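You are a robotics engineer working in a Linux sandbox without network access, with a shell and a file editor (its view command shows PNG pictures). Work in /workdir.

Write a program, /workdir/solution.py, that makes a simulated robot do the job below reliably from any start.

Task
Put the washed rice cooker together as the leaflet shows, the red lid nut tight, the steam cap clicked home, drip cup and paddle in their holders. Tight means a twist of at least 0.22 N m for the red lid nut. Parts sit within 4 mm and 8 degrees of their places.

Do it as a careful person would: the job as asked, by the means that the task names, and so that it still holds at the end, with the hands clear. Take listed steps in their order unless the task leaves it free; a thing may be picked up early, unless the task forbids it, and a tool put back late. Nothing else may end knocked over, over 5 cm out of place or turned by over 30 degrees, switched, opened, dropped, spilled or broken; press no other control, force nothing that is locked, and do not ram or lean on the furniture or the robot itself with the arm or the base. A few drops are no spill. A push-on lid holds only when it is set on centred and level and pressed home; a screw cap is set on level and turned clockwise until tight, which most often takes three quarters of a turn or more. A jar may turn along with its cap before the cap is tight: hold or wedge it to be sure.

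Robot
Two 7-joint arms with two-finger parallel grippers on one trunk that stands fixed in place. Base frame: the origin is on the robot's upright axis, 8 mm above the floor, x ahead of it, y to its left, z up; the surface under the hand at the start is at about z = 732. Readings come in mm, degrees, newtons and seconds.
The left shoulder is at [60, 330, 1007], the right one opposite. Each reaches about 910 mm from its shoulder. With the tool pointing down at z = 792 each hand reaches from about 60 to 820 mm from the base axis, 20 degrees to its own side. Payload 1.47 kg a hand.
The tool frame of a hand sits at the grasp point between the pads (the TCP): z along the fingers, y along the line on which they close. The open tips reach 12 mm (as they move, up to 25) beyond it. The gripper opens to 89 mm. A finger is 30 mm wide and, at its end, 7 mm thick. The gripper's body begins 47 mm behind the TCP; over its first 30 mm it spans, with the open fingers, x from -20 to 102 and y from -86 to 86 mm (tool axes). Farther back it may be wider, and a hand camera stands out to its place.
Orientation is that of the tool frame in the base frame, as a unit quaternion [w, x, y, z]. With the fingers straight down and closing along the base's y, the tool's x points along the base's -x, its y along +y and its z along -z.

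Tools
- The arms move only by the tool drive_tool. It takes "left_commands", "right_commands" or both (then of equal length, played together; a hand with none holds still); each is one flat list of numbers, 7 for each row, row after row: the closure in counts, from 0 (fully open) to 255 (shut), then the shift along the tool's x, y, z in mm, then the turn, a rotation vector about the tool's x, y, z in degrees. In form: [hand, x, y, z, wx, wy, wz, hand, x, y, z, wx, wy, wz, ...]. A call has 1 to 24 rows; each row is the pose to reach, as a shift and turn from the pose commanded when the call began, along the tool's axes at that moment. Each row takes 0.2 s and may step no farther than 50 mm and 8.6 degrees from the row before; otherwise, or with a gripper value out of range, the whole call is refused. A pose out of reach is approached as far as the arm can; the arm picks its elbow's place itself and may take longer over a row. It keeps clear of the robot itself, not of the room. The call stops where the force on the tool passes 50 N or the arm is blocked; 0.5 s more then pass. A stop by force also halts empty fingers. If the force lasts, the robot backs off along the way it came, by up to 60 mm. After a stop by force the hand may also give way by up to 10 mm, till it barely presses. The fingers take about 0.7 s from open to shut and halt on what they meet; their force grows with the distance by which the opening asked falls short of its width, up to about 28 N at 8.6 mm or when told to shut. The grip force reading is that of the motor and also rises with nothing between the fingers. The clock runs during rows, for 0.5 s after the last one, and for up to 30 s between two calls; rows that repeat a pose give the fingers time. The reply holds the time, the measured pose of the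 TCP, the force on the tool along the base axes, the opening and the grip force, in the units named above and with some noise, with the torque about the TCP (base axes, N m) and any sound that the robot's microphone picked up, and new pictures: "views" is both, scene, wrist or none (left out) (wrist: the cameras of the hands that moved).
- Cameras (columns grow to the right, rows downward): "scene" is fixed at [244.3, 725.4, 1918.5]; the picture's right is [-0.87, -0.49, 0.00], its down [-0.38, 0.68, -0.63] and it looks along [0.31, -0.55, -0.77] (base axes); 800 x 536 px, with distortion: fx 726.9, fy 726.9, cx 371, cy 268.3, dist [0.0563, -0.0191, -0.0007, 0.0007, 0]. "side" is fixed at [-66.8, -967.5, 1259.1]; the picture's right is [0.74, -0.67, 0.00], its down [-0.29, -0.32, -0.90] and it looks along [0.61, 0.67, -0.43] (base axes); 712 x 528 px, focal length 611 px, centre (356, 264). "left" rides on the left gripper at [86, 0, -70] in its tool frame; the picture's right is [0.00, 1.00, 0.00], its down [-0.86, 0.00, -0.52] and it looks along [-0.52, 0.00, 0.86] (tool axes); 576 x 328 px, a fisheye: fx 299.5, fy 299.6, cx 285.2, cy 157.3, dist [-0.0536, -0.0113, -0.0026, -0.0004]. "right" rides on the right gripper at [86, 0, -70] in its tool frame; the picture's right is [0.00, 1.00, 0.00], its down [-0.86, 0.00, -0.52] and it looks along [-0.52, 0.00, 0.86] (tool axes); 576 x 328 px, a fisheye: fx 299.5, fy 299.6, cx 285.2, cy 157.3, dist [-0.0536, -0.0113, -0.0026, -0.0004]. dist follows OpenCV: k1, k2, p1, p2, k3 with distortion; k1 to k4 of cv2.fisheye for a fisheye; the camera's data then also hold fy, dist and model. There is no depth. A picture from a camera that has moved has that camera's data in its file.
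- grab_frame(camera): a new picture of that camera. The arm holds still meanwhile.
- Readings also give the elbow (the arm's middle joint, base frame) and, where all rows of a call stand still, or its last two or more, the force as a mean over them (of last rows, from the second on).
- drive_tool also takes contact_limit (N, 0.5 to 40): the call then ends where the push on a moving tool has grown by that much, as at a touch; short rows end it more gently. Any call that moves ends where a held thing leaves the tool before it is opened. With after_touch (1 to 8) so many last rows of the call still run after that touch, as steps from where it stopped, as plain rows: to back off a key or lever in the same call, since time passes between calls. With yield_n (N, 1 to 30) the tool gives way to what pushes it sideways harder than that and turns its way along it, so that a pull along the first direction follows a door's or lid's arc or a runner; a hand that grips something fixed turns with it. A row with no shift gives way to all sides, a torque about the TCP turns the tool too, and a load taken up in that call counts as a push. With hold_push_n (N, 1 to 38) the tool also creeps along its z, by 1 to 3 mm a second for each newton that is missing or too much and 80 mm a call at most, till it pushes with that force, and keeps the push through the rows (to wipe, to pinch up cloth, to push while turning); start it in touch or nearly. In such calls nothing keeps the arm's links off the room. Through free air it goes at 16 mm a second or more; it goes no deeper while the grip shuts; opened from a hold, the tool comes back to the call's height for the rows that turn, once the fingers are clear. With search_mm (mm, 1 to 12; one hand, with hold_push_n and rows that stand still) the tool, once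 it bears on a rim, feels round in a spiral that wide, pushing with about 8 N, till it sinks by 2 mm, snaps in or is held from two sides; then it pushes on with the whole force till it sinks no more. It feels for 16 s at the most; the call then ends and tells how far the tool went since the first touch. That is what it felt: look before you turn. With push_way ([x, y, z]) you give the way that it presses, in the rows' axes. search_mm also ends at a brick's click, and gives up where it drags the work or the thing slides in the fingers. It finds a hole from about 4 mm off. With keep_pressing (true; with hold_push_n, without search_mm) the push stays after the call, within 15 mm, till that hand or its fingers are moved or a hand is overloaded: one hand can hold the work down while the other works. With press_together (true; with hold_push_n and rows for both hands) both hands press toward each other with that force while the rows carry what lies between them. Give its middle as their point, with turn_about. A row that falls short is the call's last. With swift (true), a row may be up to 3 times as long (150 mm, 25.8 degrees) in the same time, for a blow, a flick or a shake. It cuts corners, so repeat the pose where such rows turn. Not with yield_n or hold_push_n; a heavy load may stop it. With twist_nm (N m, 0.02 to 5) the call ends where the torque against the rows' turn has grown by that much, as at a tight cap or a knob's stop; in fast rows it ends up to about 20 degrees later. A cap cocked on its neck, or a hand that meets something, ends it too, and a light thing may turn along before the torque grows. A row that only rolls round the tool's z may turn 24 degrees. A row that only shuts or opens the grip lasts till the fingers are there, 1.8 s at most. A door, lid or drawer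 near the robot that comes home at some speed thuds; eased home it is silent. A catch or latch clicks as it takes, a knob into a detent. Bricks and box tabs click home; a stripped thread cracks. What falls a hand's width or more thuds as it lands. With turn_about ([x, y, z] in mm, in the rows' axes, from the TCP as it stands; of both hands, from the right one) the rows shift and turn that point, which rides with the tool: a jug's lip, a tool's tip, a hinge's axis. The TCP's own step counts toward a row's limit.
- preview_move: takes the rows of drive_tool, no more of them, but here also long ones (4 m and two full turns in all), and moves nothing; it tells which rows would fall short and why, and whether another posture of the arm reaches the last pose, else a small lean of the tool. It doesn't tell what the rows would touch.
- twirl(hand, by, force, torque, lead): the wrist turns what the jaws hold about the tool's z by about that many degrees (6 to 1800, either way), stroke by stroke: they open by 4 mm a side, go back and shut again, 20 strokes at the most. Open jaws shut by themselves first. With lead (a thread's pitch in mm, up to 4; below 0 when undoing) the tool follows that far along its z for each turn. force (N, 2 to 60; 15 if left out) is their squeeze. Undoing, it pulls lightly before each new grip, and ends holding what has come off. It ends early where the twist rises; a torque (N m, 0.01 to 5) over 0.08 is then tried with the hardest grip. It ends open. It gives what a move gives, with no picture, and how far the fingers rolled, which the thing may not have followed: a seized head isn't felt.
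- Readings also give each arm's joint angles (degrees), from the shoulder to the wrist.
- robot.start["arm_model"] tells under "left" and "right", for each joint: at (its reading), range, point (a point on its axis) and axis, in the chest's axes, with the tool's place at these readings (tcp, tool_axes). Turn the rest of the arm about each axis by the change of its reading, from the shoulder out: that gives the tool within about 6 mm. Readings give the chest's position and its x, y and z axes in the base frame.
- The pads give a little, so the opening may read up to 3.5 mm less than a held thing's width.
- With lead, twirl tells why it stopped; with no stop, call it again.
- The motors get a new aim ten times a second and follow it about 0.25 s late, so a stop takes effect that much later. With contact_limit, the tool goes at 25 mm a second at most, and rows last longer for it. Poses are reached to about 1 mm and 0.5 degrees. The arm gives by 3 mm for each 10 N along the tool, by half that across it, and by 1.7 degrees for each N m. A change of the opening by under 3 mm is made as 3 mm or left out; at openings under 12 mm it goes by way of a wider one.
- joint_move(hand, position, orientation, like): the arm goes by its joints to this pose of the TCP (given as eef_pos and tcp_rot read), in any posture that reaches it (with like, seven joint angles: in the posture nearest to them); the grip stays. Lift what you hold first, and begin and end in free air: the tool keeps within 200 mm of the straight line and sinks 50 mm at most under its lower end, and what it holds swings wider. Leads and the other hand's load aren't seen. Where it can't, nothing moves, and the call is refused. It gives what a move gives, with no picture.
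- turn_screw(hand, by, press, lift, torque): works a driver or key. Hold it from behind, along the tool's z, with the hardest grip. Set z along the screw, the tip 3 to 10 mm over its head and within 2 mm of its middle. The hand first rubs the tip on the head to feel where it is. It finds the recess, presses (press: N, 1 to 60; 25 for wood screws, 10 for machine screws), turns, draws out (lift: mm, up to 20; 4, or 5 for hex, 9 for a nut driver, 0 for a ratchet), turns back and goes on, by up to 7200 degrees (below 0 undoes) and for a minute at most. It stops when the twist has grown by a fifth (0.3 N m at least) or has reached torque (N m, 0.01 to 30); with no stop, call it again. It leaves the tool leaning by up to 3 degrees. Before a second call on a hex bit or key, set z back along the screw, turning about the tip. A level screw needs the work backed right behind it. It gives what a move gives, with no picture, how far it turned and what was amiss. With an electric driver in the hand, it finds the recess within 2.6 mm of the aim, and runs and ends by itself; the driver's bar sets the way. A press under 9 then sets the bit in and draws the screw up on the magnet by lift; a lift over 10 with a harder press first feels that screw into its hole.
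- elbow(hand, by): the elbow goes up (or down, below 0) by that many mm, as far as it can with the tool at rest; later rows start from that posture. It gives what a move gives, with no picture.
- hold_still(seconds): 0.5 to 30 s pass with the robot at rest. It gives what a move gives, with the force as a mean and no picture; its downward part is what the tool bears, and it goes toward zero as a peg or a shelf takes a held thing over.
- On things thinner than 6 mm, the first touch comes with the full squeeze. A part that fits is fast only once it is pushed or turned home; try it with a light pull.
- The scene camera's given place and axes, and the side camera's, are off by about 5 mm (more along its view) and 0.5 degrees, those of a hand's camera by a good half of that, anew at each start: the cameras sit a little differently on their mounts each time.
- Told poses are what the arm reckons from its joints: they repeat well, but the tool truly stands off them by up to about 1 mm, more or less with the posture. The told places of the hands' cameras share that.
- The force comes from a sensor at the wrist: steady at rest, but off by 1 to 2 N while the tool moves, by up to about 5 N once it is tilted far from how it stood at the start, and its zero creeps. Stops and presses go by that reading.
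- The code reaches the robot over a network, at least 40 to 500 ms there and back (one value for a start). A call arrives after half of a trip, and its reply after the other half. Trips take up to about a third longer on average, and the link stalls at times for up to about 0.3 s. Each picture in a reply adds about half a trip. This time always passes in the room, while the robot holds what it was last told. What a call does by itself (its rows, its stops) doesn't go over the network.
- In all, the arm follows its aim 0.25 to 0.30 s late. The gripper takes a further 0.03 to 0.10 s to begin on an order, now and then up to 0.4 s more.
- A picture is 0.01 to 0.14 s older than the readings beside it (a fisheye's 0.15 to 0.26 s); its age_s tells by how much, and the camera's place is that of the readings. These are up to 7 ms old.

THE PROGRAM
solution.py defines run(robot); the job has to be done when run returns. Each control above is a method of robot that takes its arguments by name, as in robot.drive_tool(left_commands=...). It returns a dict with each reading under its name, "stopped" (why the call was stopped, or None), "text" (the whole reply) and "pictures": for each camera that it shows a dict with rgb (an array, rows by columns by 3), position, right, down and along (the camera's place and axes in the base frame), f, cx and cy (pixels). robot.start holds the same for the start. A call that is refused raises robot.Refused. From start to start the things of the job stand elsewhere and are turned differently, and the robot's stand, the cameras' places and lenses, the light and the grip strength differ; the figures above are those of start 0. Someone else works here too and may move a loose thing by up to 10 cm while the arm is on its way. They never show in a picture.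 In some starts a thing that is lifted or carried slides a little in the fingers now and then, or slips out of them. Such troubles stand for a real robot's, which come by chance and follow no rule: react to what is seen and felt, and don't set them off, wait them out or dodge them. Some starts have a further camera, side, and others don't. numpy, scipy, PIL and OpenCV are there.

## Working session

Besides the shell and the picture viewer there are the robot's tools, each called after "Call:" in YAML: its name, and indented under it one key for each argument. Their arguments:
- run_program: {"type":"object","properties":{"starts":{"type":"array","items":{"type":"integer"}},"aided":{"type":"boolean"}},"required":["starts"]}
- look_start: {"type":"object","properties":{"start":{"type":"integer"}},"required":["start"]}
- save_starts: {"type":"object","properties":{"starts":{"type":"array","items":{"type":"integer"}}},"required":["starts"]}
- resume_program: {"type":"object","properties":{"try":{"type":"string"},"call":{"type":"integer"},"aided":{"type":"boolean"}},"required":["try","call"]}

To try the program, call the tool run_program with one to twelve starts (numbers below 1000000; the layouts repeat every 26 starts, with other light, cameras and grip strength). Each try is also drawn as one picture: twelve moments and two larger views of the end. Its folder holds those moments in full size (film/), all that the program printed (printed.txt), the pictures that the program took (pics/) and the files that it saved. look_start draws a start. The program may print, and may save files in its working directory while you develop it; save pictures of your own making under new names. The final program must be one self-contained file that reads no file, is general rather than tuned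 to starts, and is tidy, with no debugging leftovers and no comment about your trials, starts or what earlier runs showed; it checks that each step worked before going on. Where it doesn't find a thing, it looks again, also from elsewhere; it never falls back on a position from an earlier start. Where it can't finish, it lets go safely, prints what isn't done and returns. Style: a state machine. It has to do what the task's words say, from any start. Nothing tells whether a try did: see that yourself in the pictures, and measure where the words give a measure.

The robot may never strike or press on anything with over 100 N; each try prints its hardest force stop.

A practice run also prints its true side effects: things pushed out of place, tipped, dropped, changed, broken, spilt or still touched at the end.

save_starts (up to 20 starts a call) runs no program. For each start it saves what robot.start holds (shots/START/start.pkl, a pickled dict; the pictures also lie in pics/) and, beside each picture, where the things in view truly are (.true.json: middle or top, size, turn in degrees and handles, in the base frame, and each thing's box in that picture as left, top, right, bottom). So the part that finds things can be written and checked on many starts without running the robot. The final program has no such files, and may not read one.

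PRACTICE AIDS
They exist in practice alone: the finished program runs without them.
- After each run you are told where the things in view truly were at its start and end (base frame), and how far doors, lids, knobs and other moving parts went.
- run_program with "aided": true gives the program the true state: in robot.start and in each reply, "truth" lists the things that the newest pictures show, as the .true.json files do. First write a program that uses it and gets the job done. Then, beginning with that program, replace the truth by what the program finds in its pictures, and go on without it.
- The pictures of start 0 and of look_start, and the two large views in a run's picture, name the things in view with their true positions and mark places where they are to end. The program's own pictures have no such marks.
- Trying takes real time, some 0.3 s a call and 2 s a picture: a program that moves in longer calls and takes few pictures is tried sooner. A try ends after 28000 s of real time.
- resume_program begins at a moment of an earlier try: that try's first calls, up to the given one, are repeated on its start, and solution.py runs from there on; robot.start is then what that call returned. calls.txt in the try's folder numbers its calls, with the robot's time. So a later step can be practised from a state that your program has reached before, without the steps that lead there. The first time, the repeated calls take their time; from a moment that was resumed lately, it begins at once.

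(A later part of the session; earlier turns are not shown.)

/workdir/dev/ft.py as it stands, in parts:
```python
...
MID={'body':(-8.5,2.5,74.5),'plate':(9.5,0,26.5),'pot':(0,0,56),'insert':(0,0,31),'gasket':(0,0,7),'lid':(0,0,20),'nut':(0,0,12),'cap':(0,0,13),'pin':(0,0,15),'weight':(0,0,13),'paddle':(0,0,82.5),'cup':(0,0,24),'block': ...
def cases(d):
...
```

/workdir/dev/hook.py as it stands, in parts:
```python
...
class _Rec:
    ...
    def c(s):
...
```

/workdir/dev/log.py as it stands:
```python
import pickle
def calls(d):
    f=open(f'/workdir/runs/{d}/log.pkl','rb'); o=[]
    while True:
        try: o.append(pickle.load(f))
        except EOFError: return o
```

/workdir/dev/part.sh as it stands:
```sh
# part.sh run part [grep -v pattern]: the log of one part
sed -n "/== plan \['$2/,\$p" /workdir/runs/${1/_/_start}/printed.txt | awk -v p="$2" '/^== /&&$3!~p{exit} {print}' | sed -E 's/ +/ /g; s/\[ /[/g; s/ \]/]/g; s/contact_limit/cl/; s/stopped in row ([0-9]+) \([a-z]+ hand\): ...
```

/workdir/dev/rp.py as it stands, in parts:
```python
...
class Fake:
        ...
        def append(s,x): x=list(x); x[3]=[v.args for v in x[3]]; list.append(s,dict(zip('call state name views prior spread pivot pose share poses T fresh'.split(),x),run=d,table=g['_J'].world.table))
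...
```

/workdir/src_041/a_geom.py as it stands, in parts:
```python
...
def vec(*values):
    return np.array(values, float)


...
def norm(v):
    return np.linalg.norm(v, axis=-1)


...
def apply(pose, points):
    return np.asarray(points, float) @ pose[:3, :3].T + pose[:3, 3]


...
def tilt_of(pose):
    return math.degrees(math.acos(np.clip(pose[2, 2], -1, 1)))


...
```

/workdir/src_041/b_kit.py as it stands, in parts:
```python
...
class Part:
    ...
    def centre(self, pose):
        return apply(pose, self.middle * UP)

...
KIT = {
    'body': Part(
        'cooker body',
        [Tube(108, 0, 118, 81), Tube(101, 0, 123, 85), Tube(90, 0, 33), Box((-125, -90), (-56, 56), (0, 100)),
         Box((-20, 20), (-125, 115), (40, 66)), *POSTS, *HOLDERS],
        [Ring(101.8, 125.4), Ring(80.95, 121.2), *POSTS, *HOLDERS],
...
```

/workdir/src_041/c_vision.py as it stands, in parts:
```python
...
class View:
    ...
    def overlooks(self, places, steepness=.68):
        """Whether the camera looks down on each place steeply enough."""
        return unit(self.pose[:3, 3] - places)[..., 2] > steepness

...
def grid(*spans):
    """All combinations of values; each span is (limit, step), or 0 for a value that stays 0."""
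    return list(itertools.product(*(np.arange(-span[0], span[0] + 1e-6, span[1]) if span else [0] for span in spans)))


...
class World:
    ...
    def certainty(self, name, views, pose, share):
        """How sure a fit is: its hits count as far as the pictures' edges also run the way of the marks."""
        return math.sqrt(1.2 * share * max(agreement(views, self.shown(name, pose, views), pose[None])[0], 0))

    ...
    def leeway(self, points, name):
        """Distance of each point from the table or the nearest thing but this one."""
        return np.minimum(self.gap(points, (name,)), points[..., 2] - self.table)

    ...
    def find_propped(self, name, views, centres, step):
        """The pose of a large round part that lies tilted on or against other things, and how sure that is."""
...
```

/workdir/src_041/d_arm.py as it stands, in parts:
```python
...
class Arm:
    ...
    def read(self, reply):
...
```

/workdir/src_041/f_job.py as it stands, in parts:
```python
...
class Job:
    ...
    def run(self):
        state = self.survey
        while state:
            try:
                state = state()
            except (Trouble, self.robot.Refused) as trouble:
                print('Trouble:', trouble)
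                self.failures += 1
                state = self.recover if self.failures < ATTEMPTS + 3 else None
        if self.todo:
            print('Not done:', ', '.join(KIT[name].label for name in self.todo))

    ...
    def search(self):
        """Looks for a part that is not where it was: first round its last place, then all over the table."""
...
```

Call:
run_program:
  starts: [71,74,78,83]
  aided: true

```text
start 71: the program ran to its end; ended at 1400 s after 666 calls; force stops 0; side effects: rc plate was dropped, not set down; rc gasket was dropped, not set down; rc steamer was dropped, not set down; picture: runs/042_start71/film.png
truly, at the start (base frame, mm): rice cooker body middle [726.0, -207.0, 824.0], turned -101.0 degrees; inner pot middle [887.0, 74.0, 806.0], turned -84.0 degrees; steaming insert middle [658.0, 47.0, 781.0], turned -87.0 degrees; grey sealing gasket middle [578.0, -445.0, 757.0], turned -102.0 degrees; steel pressure plate middle [811.0, -477.0, 776.0], turned -100.0 degrees; cream lid shell middle [599.0, -671.0, 770.0], turned -106.0 degrees; pressure weight middle [703.0, 209.0, 763.0], turned -125.0 degrees; red float pin middle [675.0, 329.0, 770.0], turned -101.0 degrees; drip cup middle [859.0, -625.0, 774.0], turned -94.0 degrees; rice paddle middle [743.0, 290.0, 837.0], turned -101.0 degrees; red lid nut middle [551.0, 178.0, 762.0], turned -75.0 degrees; black steam cap middle [672.0, 284.0, 773.0], turned -101.0 degrees
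truly, at the end (base frame, mm): rice cooker body middle [726.0, -207.0, 824.0], turned -101.0 degrees; inner pot middle [731.0, -210.0, 841.0], turned -98.0 degrees; steaming insert middle [444.0, 17.0, 779.0], turned 25.0 degrees; grey sealing gasket middle [731.0, -211.0, 880.0], turned -80.0 degrees; steel pressure plate middle [829.0, -503.0, 773.0], turned 148.0 degrees; cream lid shell middle [817.0, -557.0, 801.0], turned -51.0 degrees; pressure weight middle [703.0, 209.0, 763.0], turned -125.0 degrees; red float pin middle [675.0, 329.0, 770.0], turned -101.0 degrees; drip cup middle [842.0, -754.0, 760.0], turned -54.0 degrees; rice paddle middle [743.0, 290.0, 837.0], turned -101.0 degrees; red lid nut middle [551.0, 178.0, 762.0], turned -75.0 degrees; black steam cap middle [672.0, 284.0, 773.0], turned -101.0 degrees

start 74: the program ran to its end; ended at 2362 s after 1460 calls; force stops 0; side effects: rc steamer on the floor; picture: runs/042_start74/film.png
truly, at the start (base frame, mm): rice cooker body middle [664.0, -145.0, 823.0], turned -94.0 degrees; inner pot middle [865.0, 158.0, 804.0], turned -104.0 degrees; steaming insert middle [657.0, 91.0, 779.0], turned -98.0 degrees; grey sealing gasket middle [573.0, -397.0, 755.0], turned -95.0 degrees; steel pressure plate middle [842.0, -428.0, 775.0], turned -94.0 degrees; cream lid shell middle [571.0, -631.0, 768.0], turned -118.0 degrees; pressure weight middle [667.0, 220.0, 761.0], turned -69.0 degrees; red float pin middle [626.0, 384.0, 768.0], turned -111.0 degrees; drip cup middle [795.0, -585.0, 772.0], turned -99.0 degrees; rice paddle middle [686.0, 334.0, 836.0], turned -111.0 degrees; red lid nut middle [533.0, 208.0, 760.0], turned -87.0 degrees; black steam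 cap middle [615.0, 340.0, 771.0], turned -111.0 degrees
truly, at the end (base frame, mm): rice cooker body middle [664.0, -145.0, 823.0], turned -94.0 degrees; inner pot middle [672.0, -152.0, 839.0], turned -95.0 degrees; steaming insert middle [738.0, -57.0, 39.0], turned 31.0 degrees; grey sealing gasket middle [665.0, -260.0, 832.0], turned -121.0 degrees; steel pressure plate middle [680.0, -368.0, 775.0], turned -30.0 degrees; cream lid shell middle [620.0, -387.0, 796.0], turned -31.0 degrees; pressure weight middle [667.0, 220.0, 761.0], turned -69.0 degrees; red float pin middle [626.0, 384.0, 768.0], turned -111.0 degrees; drip cup middle [795.0, -585.0, 772.0], turned -99.0 degrees; rice paddle middle [686.0, 334.0, 836.0], turned -111.0 degrees; red lid nut middle [533.0, 208.0, 760.0], turned -87.0 degrees; black steam cap middle [615.0, 340.0, 771.0], turned -111.0 degrees; draining block middle [655.0, 346.0, 769.0], turned -111.0 degrees

start 78: the program ran to its end; ended at 2929 s after 1211 calls; force stops 0; side effects: none; picture: runs/042_start78/film.png
truly, at the start (base frame, mm): rice cooker body middle [669.0, -189.0, 806.0], turned -95.0 degrees; inner pot middle [888.0, 73.0, 788.0], turned -84.0 degrees; steaming insert middle [662.0, 62.0, 763.0], turned -95.0 degrees; grey sealing gasket middle [573.0, -442.0, 739.0], turned -100.0 degrees; steel pressure plate middle [815.0, -469.0, 758.0], turned -97.0 degrees; cream lid shell middle [527.0, -662.0, 752.0], turned -103.0 degrees; pressure weight middle [565.0, 103.0, 745.0], turned -94.0 degrees; red float pin middle [531.0, 323.0, 752.0], turned -87.0 degrees; drip cup middle [722.0, -618.0, 756.0], turned -125.0 degrees; rice paddle middle [606.0, 301.0, 819.0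], turned -87.0 degrees; red lid nut middle [713.0, 179.0, 744.0], turned -81.0 degrees; black steam cap middle [538.0, 278.0, 755.0], turned -87.0 degrees; draining block middle [572.0, 299.0, 753.0], turned -87.0 degrees
truly, at the end (base frame, mm): rice cooker body middle [669.0, -189.0, 806.0], turned -95.0 degrees; inner pot middle [677.0, -195.0, 823.0], turned -96.0 degrees; steaming insert middle [674.0, -217.0, 800.0], turned 120.0 degrees; grey sealing gasket middle [677.0, -194.0, 862.0], turned -110.0 degrees; steel pressure plate middle [683.0, 37.0, 789.0], turned -101.0 degrees; cream lid shell middle [528.0, -662.0, 752.0], turned -8.0 degrees; pressure weight middle [565.0, 103.0, 745.0], turned -94.0 degrees; red float pin middle [531.0, 323.0, 752.0], turned -87.0 degrees; drip cup middle [722.0, -618.0, 756.0], turned -125.0 degrees; rice paddle middle [606.0, 301.0, 819.0], turned -87.0 degrees; red lid nut middle [713.0, 179.0, 744.0], turned -81.0 degrees; black steam cap middle [538.0, 278.0, 755.0], turned -87.0 degrees; draining block middle [572.0, 299.0, 753.0], turned -87.0 degrees

start 83: the program ran to its end; ended at 510 s after 296 calls; force stops 0; side effects: none; picture: runs/042_start83/film.png
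truly, at the start (base frame, mm): rice cooker body middle [675.0, -161.0, 824.0], turned -90.0 degrees; inner pot middle [814.0, 119.0, 806.0], turned -81.0 degrees; steaming insert middle [544.0, 81.0, 781.0], turned -86.0 degrees; grey sealing gasket middle [554.0, -416.0, 757.0], turned -98.0 degrees; steel pressure plate middle [798.0, -425.0, 776.0], turned -92.0 degrees; cream lid shell middle [617.0, -639.0, 770.0], turned -85.0 degrees; pressure weight middle [634.0, 212.0, 763.0], turned -79.0 degrees; red float pin middle [554.0, 346.0, 770.0], turned -101.0 degrees; drip cup middle [820.0, -550.0, 774.0], turned -76.0 degrees; rice paddle middle [621.0, 307.0, 837.0], turned -101.0 degrees; red lid nut middle [504.0, 208.0, 762.0], turned -81.0 degrees; black steam cap middle [550.0, 301.0, 773.0], turned -101.0 degrees; draining block middle [588.0, 314.0, 771.0], turned -101.0 degrees
truly, at the end (base frame, mm): rice cooker body middle [675.0, -161.0, 824.0], turned -90.0 degrees; inner pot middle [684.0, -161.0, 841.0], turned -83.0 degrees; steaming insert middle [685.0, -164.0, 820.0], turned -94.0 degrees; grey sealing gasket middle [684.0, -162.0, 880.0], turned -87.0 degrees; steel pressure plate middle [693.0, -163.0, 907.0], turned -90.0 degrees; cream lid shell middle [683.0, -163.0, 910.0], turned -90.0 degrees; pressure weight middle [634.0, 212.0, 763.0], turned -79.0 degrees; red float pin middle [554.0, 346.0, 770.0], turned -101.0 degrees; drip cup middle [820.0, -550.0, 774.0], turned -76.0 degrees; rice paddle middle [621.0, 307.0, 837.0], turned -101.0 degrees; red lid nut middle [504.0, 208.0, 762.0], turned -81.0 degrees; black steam cap middle [550.0, 301.0, 773.0], turned -101.0 degrees; draining block middle [588.0, 314.0,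 771.0], turned -101.0 degrees
```

```bash
cd /workdir; python dev/rep.py 042 | sed 's/Trouble: //g' | cut -c1-2000; grep -h INJECT runs/042*/printed.txt | tr -d '\n'
```

```text
042_start71 |pot l60 |insert r15 <<the steaming insert slipped out of the fingers>> RECOVER SEARCH <<Not found: steaming insert>> <<Not done: SKIP insert>> |gasket r0 <<the sealing gasket slipped out of the fingers>> RECOVER SEARCH r15 (alig gasket 0.35 e2.3) (alig gasket 0.53 e5.0) |insert (insp insert 0.11 e265.8) r22 (appr insert 0.14 e267.3) <<the steaming insert is not where it was>> RECOVER SEARCH <<Not found: steaming insert>> <<Not done: SKIP insert>> |plate r30 <<the pressure plate slipped out of the fingers>> RECOVER SEARCH r45> (appr plate 0.62 e34.2) <<the fingers met something on their way to the pressure plate>> RECOVER SEARCH r45> (appr plate 0.72 e34.0) <<the fingers did not close on the pressure plate>> RECOVER SEARCH r45> (appr plate 0.71 e34.8) <<the fingers did not close on the pressure plate>> RECOVER SEARCH r55> (appr plate 0.61 e33.7) <<the fingers did not close on the pressure plate>> RECOVER SEARCH <<REFUSED joint_move it found no way there; nothing moved>> r15 (appr plate 0.66 e230.2) <<the fingers did not close on the pressure plate>> RECOVER SEARCH r45> (appr plate 0.70 e33.7) <<the fingers did not close on the pressure plate>> RECOVER SEARCH r30 (appr plate 0.67 e34.8) <<the fingers did not close on the pressure plate>> RECOVER <<Not done: SKIP plate>> |lid r30 <<the lid shell slipped out of the fingers>> RECOVER SEARCH r30 (alig plate 0.38 e53.5) (chec lid 0.61 e3.5) | END [] t1400 pot 3.1/0 insert 371.1/143 plate 330.9/158 lid 372.1/22 nut 460.1/0 cap 570.1/0 pin 516.9/0 weight 468.9/0 paddle 630.1/1 cup 676.8/89
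042_start74 |pot l40 |insert r15 <<the fingers did not close on the steaming insert>> RECOVER SEARCH r8 <<the steaming insert slipped out of the fingers>> RECOVER SEARCH <<REFUSED joint_move it found no way there; nothing moved>> <<Not found: steaming insert>> <<Not done: SKIP insert>> |gasket r0 <<the sealing gasket slipped out of the fingers>> RECOVER SEARCH <<no grip found for the sealing gasket>> RECOVER SEARCH <<no grip found for the sealing gasket>> RECOVER SEARCH <<no grip found for the sealing gasket>> RECOVER SEARCH <<no grip found for the sealing gasket>> RECOVER SEARCH <<no grip found for the sealing gasket>> RECOVER SEARCH <<no grip found for the sealing gasket>> RECOVER SEARCH <<no grip found for the sealing gasket>> RECOVER <<Not done: SKIP gasket>> |plate r30 <<the pressure plate slipped out of the fingers>> RECOVER SEARCH r15 (alig gasket 0.67 e364.3) (chec plate 0.51 e6.0) |lid r-15 <<the lid shell slipped out of the fingers>> RECOVER SEARCH r0 (alig plate 0.60 e6.0) (alig plate 0.40 e12.4) lower:53 (alig plate 0.50 e12.3) <<the lid shell does not go into its seat>> lower:91 RECOVER PUT_ASIDE SEARCH r15 (alig plate 0.00 e12.3) (alig plate 0.20 e12.4) lower:63 (alig plate 0.00 e18.2) (alig plate 0.60 e17.8) <<the lid shell slipped out of the fingers>> lower:78 RECOVER SEARCH r-15 (alig body 0.53 e2.8) (alig plate 0.40 e30.3) (alig plate 0.40 e29.6) lower:71 (alig lid 0.39 e0.7) (alig body 0.55 e2.7) (alig plate 0.20 e33.6) (alig plate 0.20 e33.6) lower:43 (chec lid 0.22 e11.2) (chec lid 0.26 e10.9) (chec body 0.54 e2.0) (chec lid 0.39 e11.3) <<the lid shell is not in its seat>> RECOVER SEARCH r0 (alig body 0.61 e4.0) (alig plate 0.40 e39.4) (alig body 0.46 e4.3) (alig plate 0.40 e38.1) lower:51 (chec body 0.52 e1.6) (chec lid 0.27 e9.0) (chec lid 0.38 e10.1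) (chec body 0.54 e2.0) (chec lid 0.33 e9.8) <<the lid shell is not in its seat>> RECOVER SEARCH r-15 (alig body 0.52 e2.5) (alig plate 0.30 e43.9) lower:13 (alig body 0.47 e2.6) (alig plate 0.10 e
042_start78 |pot l50 |insert r15 <<the steaming insert slipped out of the fingers>> RECOVER SEARCH <<no grip found for the steaming insert>> RECOVER SEARCH r8 (appr insert 0.50 e229.1) (alig insert 0.24 e99.5) (alig insert 0.79 e123.4) <<the right arm does not get to its place>> RECOVER PUT_ASIDE SEARCH r0 (appr insert 0.07 e372.0) <<the steaming insert is not where it was>> RECOVER SEARCH r22 (appr insert 0.11 e372.7) <<the steaming insert is not where it was>> RECOVER SEARCH r8 (appr insert 0.07 e372.6) <<the steaming insert is not where it was>> RECOVER SEARCH r0 (appr insert 0.14 e374.1) <<the steaming insert is not where it was>> RECOVER SEARCH r22 (appr insert 0.14 e371.2) <<the steaming insert is not where it was>> RECOVER <<Not done: SKIP insert>> |gasket r0 <<the sealing gasket slipped out of the fingers>> RECOVER SEARCH r15 |insert (insp insert 0.60 e370.7) r8 (appr insert 0.13 e370.9) <<the steaming insert is not where it was>> RECOVER SEARCH r15 (appr insert 0.07 e371.4) <<the steaming insert is not where it was>> RECOVER SEARCH r0 (appr insert 0.09 e372.7) <<the steaming insert is not where it was>> RECOVER SEARCH <<REFUSED joint_move it found no way there; nothing moved>> r22 (appr insert 0.16 e367.6) <<the steaming insert is not where it was>> RECOVER SEARCH r8 (appr insert 0.10 e372.6) <<the steaming insert is not where it was>> RECOVER SEARCH r15 (appr insert 0.07 e372.0) <<the steaming insert is not where it was>> RECOVER SEARCH r0 (appr insert 0.09 e373.0) <<the steaming insert is not where it was>> RECOVER <<Not done: SKIP insert>> |plate r15 (appr plate 0.00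 e505.0) <<the pressure plate is not where it was>> RECOVER SEARCH r30 (appr plate 0.97 e696.1) <<the fingers did not close on the pressure plate>> RECOVER SEARCH r30 (appr plate 1.00 e695.5) <<the fingers did not close on the pressure plate>> RECOVER SEARCH r30 (appr plate 0.93 e691.8) <<the fingers did not close on the pressure plate>> RECOVER SEARCH <<no grip found for the pressure plate>>
042_start83 |pot l40 |insert r8 <<the steaming insert slipped out of the fingers>> RECOVER SEARCH <<REFUSED joint_move it found no way there; nothing moved>> r15 |gasket r0 <<the sealing gasket slipped out of the fingers>> RECOVER SEARCH r15 |insert |plate r15 <<the pressure plate slipped out of the fingers>> RECOVER SEARCH r15 (alig gasket 0.00 e2.6) |lid r-15 <<the lid shell slipped out of the fingers>> RECOVER SEARCH r0 | END [] t510 nut 444.0/0 cap 555.1/0 pin 498.6/0 weight 423.7/0 paddle 604.3/1 cup 534.6/0
   INJECT at 0.53   INJECT at 0.16   INJECT at 0.49   INJECT at 0.43   INJECT at 0.51   INJECT at 0.42   INJECT at 0.86   INJECT at 0.15   INJECT at 0.76   INJECT at 0.89   INJECT at 0.25   INJECT at 0.96   INJECT at 0.71   INJECT at 0.12
```

```bash
cd /workdir; bash dev/part.sh 042_78 insert | head -32; bash dev/part.sh 042_74 gasket | head -14;  bash dev/part.sh 042_71 insert | head -24
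```

```text
== plan ['insert'] call 57 t 119
 move right seat w 16 lean 15 cost 0.5 [33. 50. 0 76. -1. 39. 4.] [13. 30. 0 103. -1. 32. 4.]
== approach ['insert'] call 58 t 123
 track approach insert 0.96 d [0.7 -1.4 0.4] [0 0. -0.] err [0.9 -0.1 0.1] yaw 0.0 tilt 0.0/0 | prior err [0.2 1.3 -0.2] yaw 0.0 tilt 0.0/0
== grasp ['insert'] call 61 t 128
== carry ['insert'] call 67 t 141
 INJECT at 0.76
Trouble: the steaming insert slipped out of the fingers
== recover ['insert'] call 71 t 151
== search ['insert'] call 73 t 154
 track follow body 0.90 d [0.7 -1. 0.3] [0 0. -0.2] err [0.8 0.5 0.] yaw -0.3 tilt 0.0/0 | prior err [0.2 1.6 -0.3] yaw -0.1 tilt 0.0/0
 track follow block 0.97 d [0.7 -1.4 0.1] [0 0. -0.] err [0.5 0 -0.2] yaw -0.4 tilt 0.0/0 | prior err [-0.3 1.4 -0.2] yaw -0.3 tilt 0.0/0
 track sight insert 0.21 d [-2.4 -0.6 -0.5] [0 0 -0.] err [0.1 40.3 -23.1] yaw -0.0 tilt 0.0/119 | prior err [2.6 40.7 -22.7] yaw -0.0 tilt 0.0/119
 find insert 0.42 err [-22.8 8.4 88.1] yaw 0.0 tilt 35.7/119 propped
 track follow body 0.91 d [0.6 -1. -0.5] [0 0. -0.] err [0.7 0.5 -0.8] yaw -0.2 tilt 0.0/0 | prior err [0.2 1.6 -0.3] yaw -0.1 tilt 0.0/0
 track sight insert 0.30 d [0.4 0.2 0.1] [0 0 -0.] err [3. 40.9 -22.6] yaw -0.0 tilt 0.0/119 | prior err [2.6 40.7 -22.7] yaw -0.0 tilt 0.0/119
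 find insert 0.30 err [338.8 -67.1 -61.] yaw -0.0 tilt 0.0/119
 find insert 0.48 err [345. -58.5 -59.1] yaw 0.0 tilt 28.4/119 propped
 track follow block 0.96 d [0.6 -0.6 0.2] [0 0 0.3] err [0.3 0.9 0.] yaw -0.0 tilt 0.0/0 | prior err [-0.3 1.4 -0.2] yaw -0.3 tilt 0.0/0
 track sight insert 0.22 d [-1.2 -0.6 -0.4] [0 0. -0.] err [1.3 40.3 -23.1] yaw -0.0 tilt 0.0/119 | prior err [2.6 40.7 -22.7] yaw -0.0 tilt 0.0/119
 find insert 0.54 err [-41.9 51.1 117.1] yaw -0.0 tilt 7.0/119 propped
 track follow body 0.88 d [0.3 -0.1 -0.1] [0 0. 0.1] err [0.5 1.4 -0.3] yaw -0.0 tilt 0.0/0 | prior err [0.2 1.6 -0.3] yaw -0.1 tilt 0.0/0
 find insert 0.56 err [-14.9 168.9 23.2] yaw 0.0 tilt 31.0/119 propped
 track follow block 0.98 d [0.2 0.1 -0.1] [0 0 -0.1] err [0 1.6 -0.3] yaw -0.4 tilt 0.0/0 | prior err [-0.3 1.4 -0.2] yaw -0.3 tilt 0.0/0
 find insert 0.21 err [-423.4 363.7 -61.6] yaw -0.0 tilt 0.0/119
 find insert 0.57 err [-66.4 132.8 58.9] yaw 0.0 tilt 34.4/119 propped
 find insert 0.29 err [341.6 -63.6 -61.2] yaw -0.0 tilt 0.0/119
 find insert 0.36 err [141.8 -224. 2.2] yaw 0.0 tilt 6.0/119 propped
 track follow body 0.87 d [0.7 -1. 0.7] [0 0 0.1] err [0.8 0.5 0.5] yaw -0.0 tilt 0.0/0 | prior err [0.2 1.6 -0.3] yaw -0.1 tilt 0.0/0
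 find insert 0.49 err [50.3 -199.9 -0.4] yaw 0.0 tilt 0.4/119 propped
 find insert 0.06 err [278.2 738.9 -61.2] yaw -0.0 tilt 0.0/119
 find insert 0.26 err [311.2 776.4 -65.5] yaw 0.0 tilt 35.1/119 propped
== plan ['gasket'] call 231 t 468
 move right seat w 19 lean 0 cost 0.6 [-16. 24. 0 119. 0 37. -1.] [12. 24. 0 96. 0 60. 48.]
== approach ['gasket'] call 231 t 468
 track approach gasket 0.86 d [0.6 -1.3 -0.] [0 0. -0.] err [-0.3 0.5 0.9] yaw 0.0 tilt 0.0/0 | prior err [-0.9 1.9 0.9] yaw 0.0 tilt 0.0/0
== grasp ['gasket'] call 234 t 477
== carry ['gasket'] call 240 t 488
 INJECT at 0.42
Trouble: the sealing gasket slipped out of the fingers
== recover ['gasket'] call 244 t 496
== search ['gasket'] call 246 t 498
 track follow body 0.85 d [-0.9 0.4 0.1] [0 0. 0.1] err [-0.2 0.1 -0.1] yaw 0.1 tilt 0.0/0 | prior err [0.7 -0.3 -0.1] yaw -0.0 tilt 0.0/0
 track sight gasket 0.41 d [-1.8 -1.7 0.2] [0 0. -0.] err [11.1 134.5 39.8] yaw 0.0 tilt 0.0/48 | prior err [13. 135.9 39.6] yaw 0.0 tilt 0.0/48
 find gasket 0.10 err [105.6 -105.7 -82.5] yaw -0.0 tilt 0.0/48
 find gasket 0.42 err [14.6 111.7 66.] yaw 0.0 tilt 8.7/48 propped
== plan ['insert'] call 57 t 116
 move right seat w 16 lean 15 cost 0.5 [32. 46. 0 80. -1. 39. 3.] [10. 38. 0 87. -2. 40. 7.]
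== approach ['insert'] call 58 t 120
 track approach insert 0.96 d [-2.7 -1.6 0.6] [0 0. 0.] err [-1.4 0.2 0.4] yaw -0.0 tilt 0.0/0 | prior err [1.3 1.8 -0.2] yaw -0.0 tilt 0.0/0
== grasp ['insert'] call 61 t 124
== carry ['insert'] call 76 t 147
 INJECT at 0.53
Trouble: the steaming insert slipped out of the fingers
== recover ['insert'] call 80 t 156
== search ['insert'] call 82 t 160
 track follow body 0.99 d [-1.3 0 0.2] [0 0 0.2] err [-0.8 0.8 0.4] yaw 0.7 tilt 0.0/0 | prior err [0.6 0.6 0.2] yaw 0.5 tilt 0.0/0
 track follow block 1.00 d [-4.3 -3.2 -1.] [0 0 0.2] err [-4.2 0.1 -1.2] yaw 0.1 tilt 0.0/0 stale | prior err [0.6 2.4 -0.2] yaw -0.1 tilt 0.0/0 stale
 track sight insert 0.30 d [2.3 -1.1 0.2] [0 0 0.] err [291.9 -229. 41.] yaw -0.0 tilt 0.0/143 | prior err [289.9 -227.5 40.7] yaw -0.0 tilt 0.0/143
 find insert 0.03 err [99.4 -99.9 1.5] yaw 0.0 tilt 0.0/143
 find insert 0.47 err [340.2 -338.6 84.3] yaw 0.0 tilt 39.2/143 propped
 track follow body 0.93 d [-1.6 -0.7 -0.3] [0 0 0.2] err [-1.2 0.3 -0.1] yaw 0.6 tilt 0.0/0 | prior err [0.6 0.6 0.2] yaw 0.5 tilt 0.0/0
 track follow block 0.95 d [-3.7 -4.4 -0.4] [0 0 -0.] err [-3.9 -1.2 -0.6] yaw -0.2 tilt 0.0/0 stale | prior err [0.6 2.4 -0.2] yaw -0.1 tilt 0.0/0 st
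 track sight insert 0.30 d [-0.8 -0.6 -0.9] [0 0 0.] err [289. -227.9 39.8] yaw -0.0 tilt 0.0/143 | prior err [289.9 -227.5 40.7] yaw -0.0 tilt 0.0/14
 find insert 0.25 err [594.7 -333.2 2.] yaw 0.0 tilt 0.0/143
 find insert 0.42 err [349.3 -431.9 68.5] yaw -0.0 tilt 0.6/143 propped
 track follow body 0.81 d [0.3 -0.2 0.] [0 0. -0.1] err [0.8 0.4 0.2] yaw 0.4 tilt 0.0/0 | prior err [0.6 0.6 0.2] yaw 0.5 tilt 0.0/0
 find insert 0.02 err [149.3 48.2 1.8] yaw 0.0 tilt 0.0/143
 find insert 0.45 err [262.1 -107.3 102.6] yaw -0.0 tilt 23.8/143 propped
 find insert 0.30 err [0.4 18.2 1.9] yaw 0.0 tilt 0.0/143
```

View /workdir/runs/042_start78/film.png

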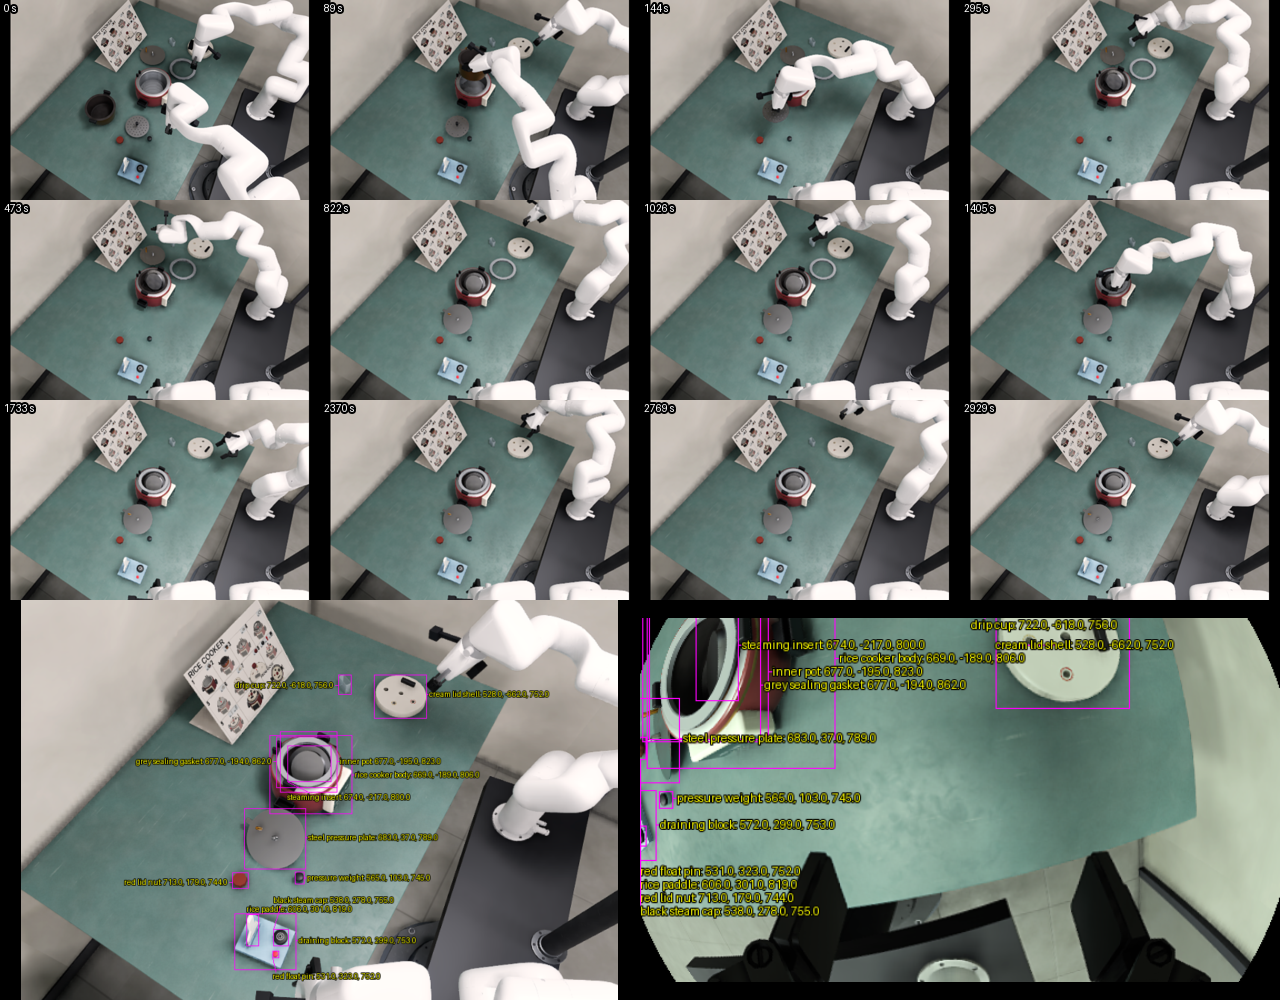

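```bash
cd /workdir; python - <<'E'
import glob,re
import numpy as np
for d in sorted(glob.glob('runs/0[34]*')):
    try: L=open(d+'/printed.txt').read().split('\n')
    except: continue
    st='';o=[]
    for i,l in enumerate(L):
        m=re.match(r"== (\w+) \[(.*?)\] call (\d+)",l)
        if m:
            if st=='search' and m[1]=='plan':
                f=[x for x in L[i-2:i] if re.match('   find (pot|insert|gasket|plate|lid)',x)]
                if f:
                    b=max(f,key=lambda x:float(x.split()[2])-.1*('propped' in x)); w=b.split(); e=re.search(r'err \[(.*?)\]',b)
                    if e: o.append('%s:%s %s e%.0f %s%s'%(m[3],w[1],w[2],np.linalg.norm([float(x) for x in e[1].split()]),re.search(r'tilt (\S+)',b)[1],'P'*('propped' in b)))
            st=m[1]
    if o: print(d[5:],' | '.join(o)[:900])
E
sed -n 1,40p dev/ft.py
```

```text
030_start40 54:pot 0.87 e1 19.8/20P
030_start47 106:gasket 0.82 e0 0.0/0
031_start29 80:pot 0.81 e1 28.3/28P | 103:pot 0.89 e2 22.9/23P
031_start40 54:pot 0.88 e2 0.0/0 | 86:pot 0.83 e1 26.9/27P
032_start49 57:pot 0.87 e1 34.8/35P
032_start60 128:gasket 0.83 e1 0.0/0
039_start61 146:pot 0.63 e319 0.3/33P | 168:pot 0.62 e137 40.1/33P | 183:pot 0.91 e1 33.2/33P
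039_start63 86:insert 0.91 e1 0.0/0
039_start65 79:insert 0.90 e1 0.0/0
039_start66 210:pot 0.86 e2 21.2/21P
041_start72 112:gasket 0.73 e2 0.0/0
041_start73 78:insert 0.94 e2 0.0/0
041_start80 123:gasket 0.82 e2 0.0/0
042_start71 241:gasket 0.82 e2 0.0/0 | 443:plate 0.63 e37 22.6/156P | 466:plate 0.68 e36 24.1/156P | 488:plate 0.67 e36 23.0/156P | 516:plate 0.66 e36 24.0/156P | 543:plate 0.69 e261 0.9/156P | 567:plate 0.73 e35 24.2/156P | 594:plate 0.64 e36 23.9/156P | 634:lid 0.89 e2 0.0/0
042_start74 79:insert 0.80 e1 0.0/0 | 306:gasket 0.67 e242 3.7/48P | 361:gasket 0.77 e364 2.8/48P | 371:gasket 0.76 e364 3.1/48P | 381:gasket 0.84 e364 3.2/48P | 391:gasket 0.74 e364 3.3/48P | 401:gasket 0.77 e364 3.0/48P | 411:gasket 0.89 e364 3.6/48P | 441:plate 0.94 e1 0.0/0 | 495:lid 0.93 e1 0.0/0 | 695:lid 0.95 e2 0.0/0 | 878:lid 0.95 e1 22.9/23P | 1039:lid 0.96 e1 23.4/23P | 1137:lid 0.98 e0 21.8/22P | 1207:lid 0.99 e0 21.6/21P | 1421:lid 0.97 e0 20.0/20P
042_start78 176:insert 0.69 e299 21.3/119P | 215:insert 0.64 e276 16.8/119P | 331:insert 0.68 e389 0.4/143P | 381:insert 0.66 e388 0.7/143P | 431:insert 0.68 e389 0.7/143P | 481:insert 0.68 e389 0.4/143P | 531:insert 0.68 e389 0.4/143P | 563:gasket 0.83 e1 7.7/8P | 640:insert 0.67 e388 0.5/143P | 690:insert 0.66 e388 0.3/143P | 741:insert 0.68 e388 0.3/143P | 791:insert 0.65 e388 0.2/143P | 841:insert 0.67 e388 0.4/143P | 891:insert 0.68 e388 0.5/143P | 947:plate 0.88 e712 0.6/26P | 970:plate 0.97 e710 1.0/26P | 1005:plate 0.90 e708 1.0/26P | 1054:plate 0.79 e706 8.1/26P | 1089:plate 0.90 e715 1.2/26P | 1138:plate 0.97 e715 1.6/26P | 1172:plate 0.79 e707 5.4/26P
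042_start83 88:insert 0.75 e2 0.0/0 | 148:gasket 0.73 e2 5.8/6P | 214:plate 0.81 e2 3.0/3P | 268:lid 0.85 e2 0.0/0
"""fallen-part finder on logged searches: python ft.py run ..."""
from v import *
from crops import views_of
import re
MID={'body':(-8.5,2.5,74.5),'plate':(9.5,0,26.5),'pot':(0,0,56),'insert':(0,0,31),'gasket':(0,0,7),'lid':(0,0,20),'nut':(0,0,12),'cap':(0,0,13),'pin':(0,0,15),'weight':(0,0,13),'paddle':(0,0,82.5),'cup':(0,0,24),'block':(0,0,21)}
def cases(d):
    f=f'cache/ft_{d}.pkl'; txt=open(f'/workdir/runs/{d}/printed.txt').read()
    S=re.findall(r"== (\w+) \['(\w+)'\] call (\d+)",txt); spans=[(n,int(c),int(S[i+1][2]) if i+1<len(S) else 10**6) for i,(k,n,c) in enumerate(S) if k=='search']
    from log import calls
    T={SHORT[t['name']]:t for t in calls(d)[0][2]['truth'] if t['name'] in SHORT}; V=views_of(d); seen=set()
    for v in V: T.update(v.T); v.A=dict(T)
    for n,a,b in spans:
        vs=[v for v in V if a<int(v.name)<=b]
        for i in range(0,len(vs),3):
            g=vs[i:i+3]; T=g[-1].A; key=(n,tuple(T[n]['centre']),tuple((g[0].pose[:3,3]/20).round()))
            if key in seen or len(g)<2: continue
            seen.add(key); w=World(); w.table=T['body']['foot_top_z'][0]
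            for m,t in T.items():
                if t['tilt']<10 and m!=n: w.poses[m]=frame((*t['centre'][:2],t['foot_top_z'][0]),(0,0,t['yaw']+90))@frame(-vec(*MID[m])*(1,1,0))
                elif m!=n: w.poses[m]=frame(t['centre'])@frame(-vec(*MID[m]))
            if 'block' not in w.poses:
                t=V[0].A['paddle']; w.poses['block']=frame((*t['centre'][:2],t['foot_top_z'][0]),(0,0,t['yaw']+90))@inv(KIT['paddle'].on_block)
            ax=g[0].pose; around=ax[:3,3]+ax[:3,2]*(w.table+20-ax[2,3])/ax[2,2]
            yield n,g,w,around,T[n]
if __name__=='__main__':
    tiles=[]; only=[a for a in sys.argv[1:] if a in KIT]
    for d in sys.argv[1:]:
        if d in KIT: continue
        for n,g,w,around,t in cases(d.replace('_','_start')):
            if only and n not in only: continue
            t0=time.time(); p,m=w.find_fallen(n,g,around,230); vis=sum(n in v.T and bool(v.lookup(v.clear,v.project(vec(*t['centre'])))) for v in g)
            e=None if p is None else apply(p,MID[n])-t['centre']
            print(d,g[0].name,n,'vis',vis,'dist %d'%norm(g[0].pose[:3,3]-t['centre']),'m %.2f'%m,e,p is not None and 'tilt %d/%d sh %.2f'%(tilt_of(p),t['tilt'],w.track(n,g,p,IN_PLACE,KIT[n].level(p))[1]),'%.1fs'%(time.time()-t0),flush=True)
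            if p is not None and m>.45:
                tiles+=[zoom(v,apply(p,w.edges(n,p,[v])[0][:,:3] if len(w.edges(n,p,[v])[0]) else KIT[n].hull),170,'%.2f'%m) for v in (g*2)[:3]]
    if tiles: tile(tiles[:54],9)
```

```bash
cd /workdir/dev; cat > ft2.py <<'E'
from ft import *
for d in sys.argv[1:]:
    for n,g,w,around,t in cases(d.replace('_','_start')):
        P=KIT[n]
        if P.rests: continue
        step=7+P.blobs[0].inner/20; c=vec(*around[:2],w.table+108)+grid((230,step),(230,step),(102,step)); c=c[w.leeway(c,n)<P.radius]
        p,m=w.find_propped(n,g,c,step)
        if m>.6:
            near=[v for v in g if v.overlooks(P.centre(p),.45)]
            print(d,g[0].name,n,'m%.2f'%m,'e%.0f'%norm(apply(p,MID[n])-t['centre']),'t%d/%d'%(tilt_of(p),t['tilt']),'hov%.0f'%w.leeway(apply(p,P.hull),n).min(),'nv',len(near),'c%.2f'%(w.certainty(n,near,p,m) if near else 0),flush=True)
E
(timeout 560 python ft2.py 042_78 > /tmp/f1.txt 2>&1 &); timeout 560 python ft2.py 030_40 031_29 031_40 032_49 039_61 039_66 042_83 042_74 > /tmp/f2.txt 2>&1; cat /tmp/f[12].txt | cut -c1-100 | head -70
```

```text
042_78 180 insert m0.67 e386 t0/119 hov34 nv 3 c0.66
030_40 48 pot m0.85 e1 t19/20 hov-4 nv 3 c0.89
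031_29 73 pot m0.87 e1 t28/28 hov-3 nv 3 c0.87
031_29 95 pot m0.88 e2 t22/23 hov-4 nv 3 c0.92
031_40 48 pot m0.94 e2 t0/0 hov0 nv 3 c0.94
031_40 78 pot m0.83 e1 t26/27 hov-4 nv 3 c0.89
032_49 50 pot m0.87 e1 t34/35 hov-2 nv 3 c0.91
```

```bash
cd /workdir/dev; pgrep -fa ft2; free -m | head -2; cat /tmp/f1.txt | tail; sed -n 1,30p crops.py | cut -c1-220; ls -la ../runs/042_start7[48]/log.pkl
```

```text
               total        used        free      shared  buff/cache   available
Mem:            3984         305        3766          13          72        3679
042_78 180 insert m0.67 e386 t0/119 hov34 nv 3 c0.66
"""python crops.py run name from to: zoomed crops round the true place of a part"""
from v import *
from log import calls
def views_of(d,a=0,b=10**6):
    C=[x for x in calls(d) if not isinstance(x[2],str)]; out=[]; P={'left':[],'right':[]}; M={}
    for i,(k,kw,r) in enumerate(C):
        if k=='grab_frame' and kw['camera'] in P:
            s=kw['camera']; h=C[i-1][2]
            if len(P[s])<4:
                P[s].append((r['pictures'][s],hand_of(h,s)))
                if len(P[s])==4: M[s]=camera_mount(P[s])[0]
            elif a<=i<=b:
                v=View(r['pictures'][s],hand_of(h,s),h[s+'_width'],M[s]); v.rgb=r['pictures'][s]['rgb']; v.name=str(i); v.T={SHORT[t['name']]:t for t in r.get('truth',[]) if t['name'] in SHORT}; out.append(v)
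    return out
if __name__=='__main__':
    tiles=[]
    for a in sys.argv[1:]:
        d,n,f,t=a.split(':'); V=[v for v in views_of(d.replace('_','_start'),int(f),int(t)) if n in v.T]
        V.sort(key=lambda v:norm(v.pose[:3,3]-v.T[n]['centre']))
        for v in V[:6]:
            c=np.array(v.T[n]['centre']); u=v.project(c); k=260/(70*300/norm(c-v.pose[:3,3]))
            im=cv2.warpAffine((255*(v.rgb/255.)**.65).astype(np.uint8),np.array([[k,0,130-k*u[0]],[0,k,130-k*u[1]]]),(260,260),flags=cv2.INTER_CUBIC)
            cv2.putText(im,'%s t%d d%d'%(v.name,v.T[n]['tilt'],norm(c-v.pose[:3,3])),(3,14),0,.45,(255,0,255)); tiles.append(im)
        print(v.T[n])
    tile(tiles,6)
-rw-r--r-- 1 agent agent 109656744 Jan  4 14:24 ../runs/042_start74/log.pkl
-rw-r--r-- 1 agent agent 191444277 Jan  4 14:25 ../runs/042_start78/log.pkl
```

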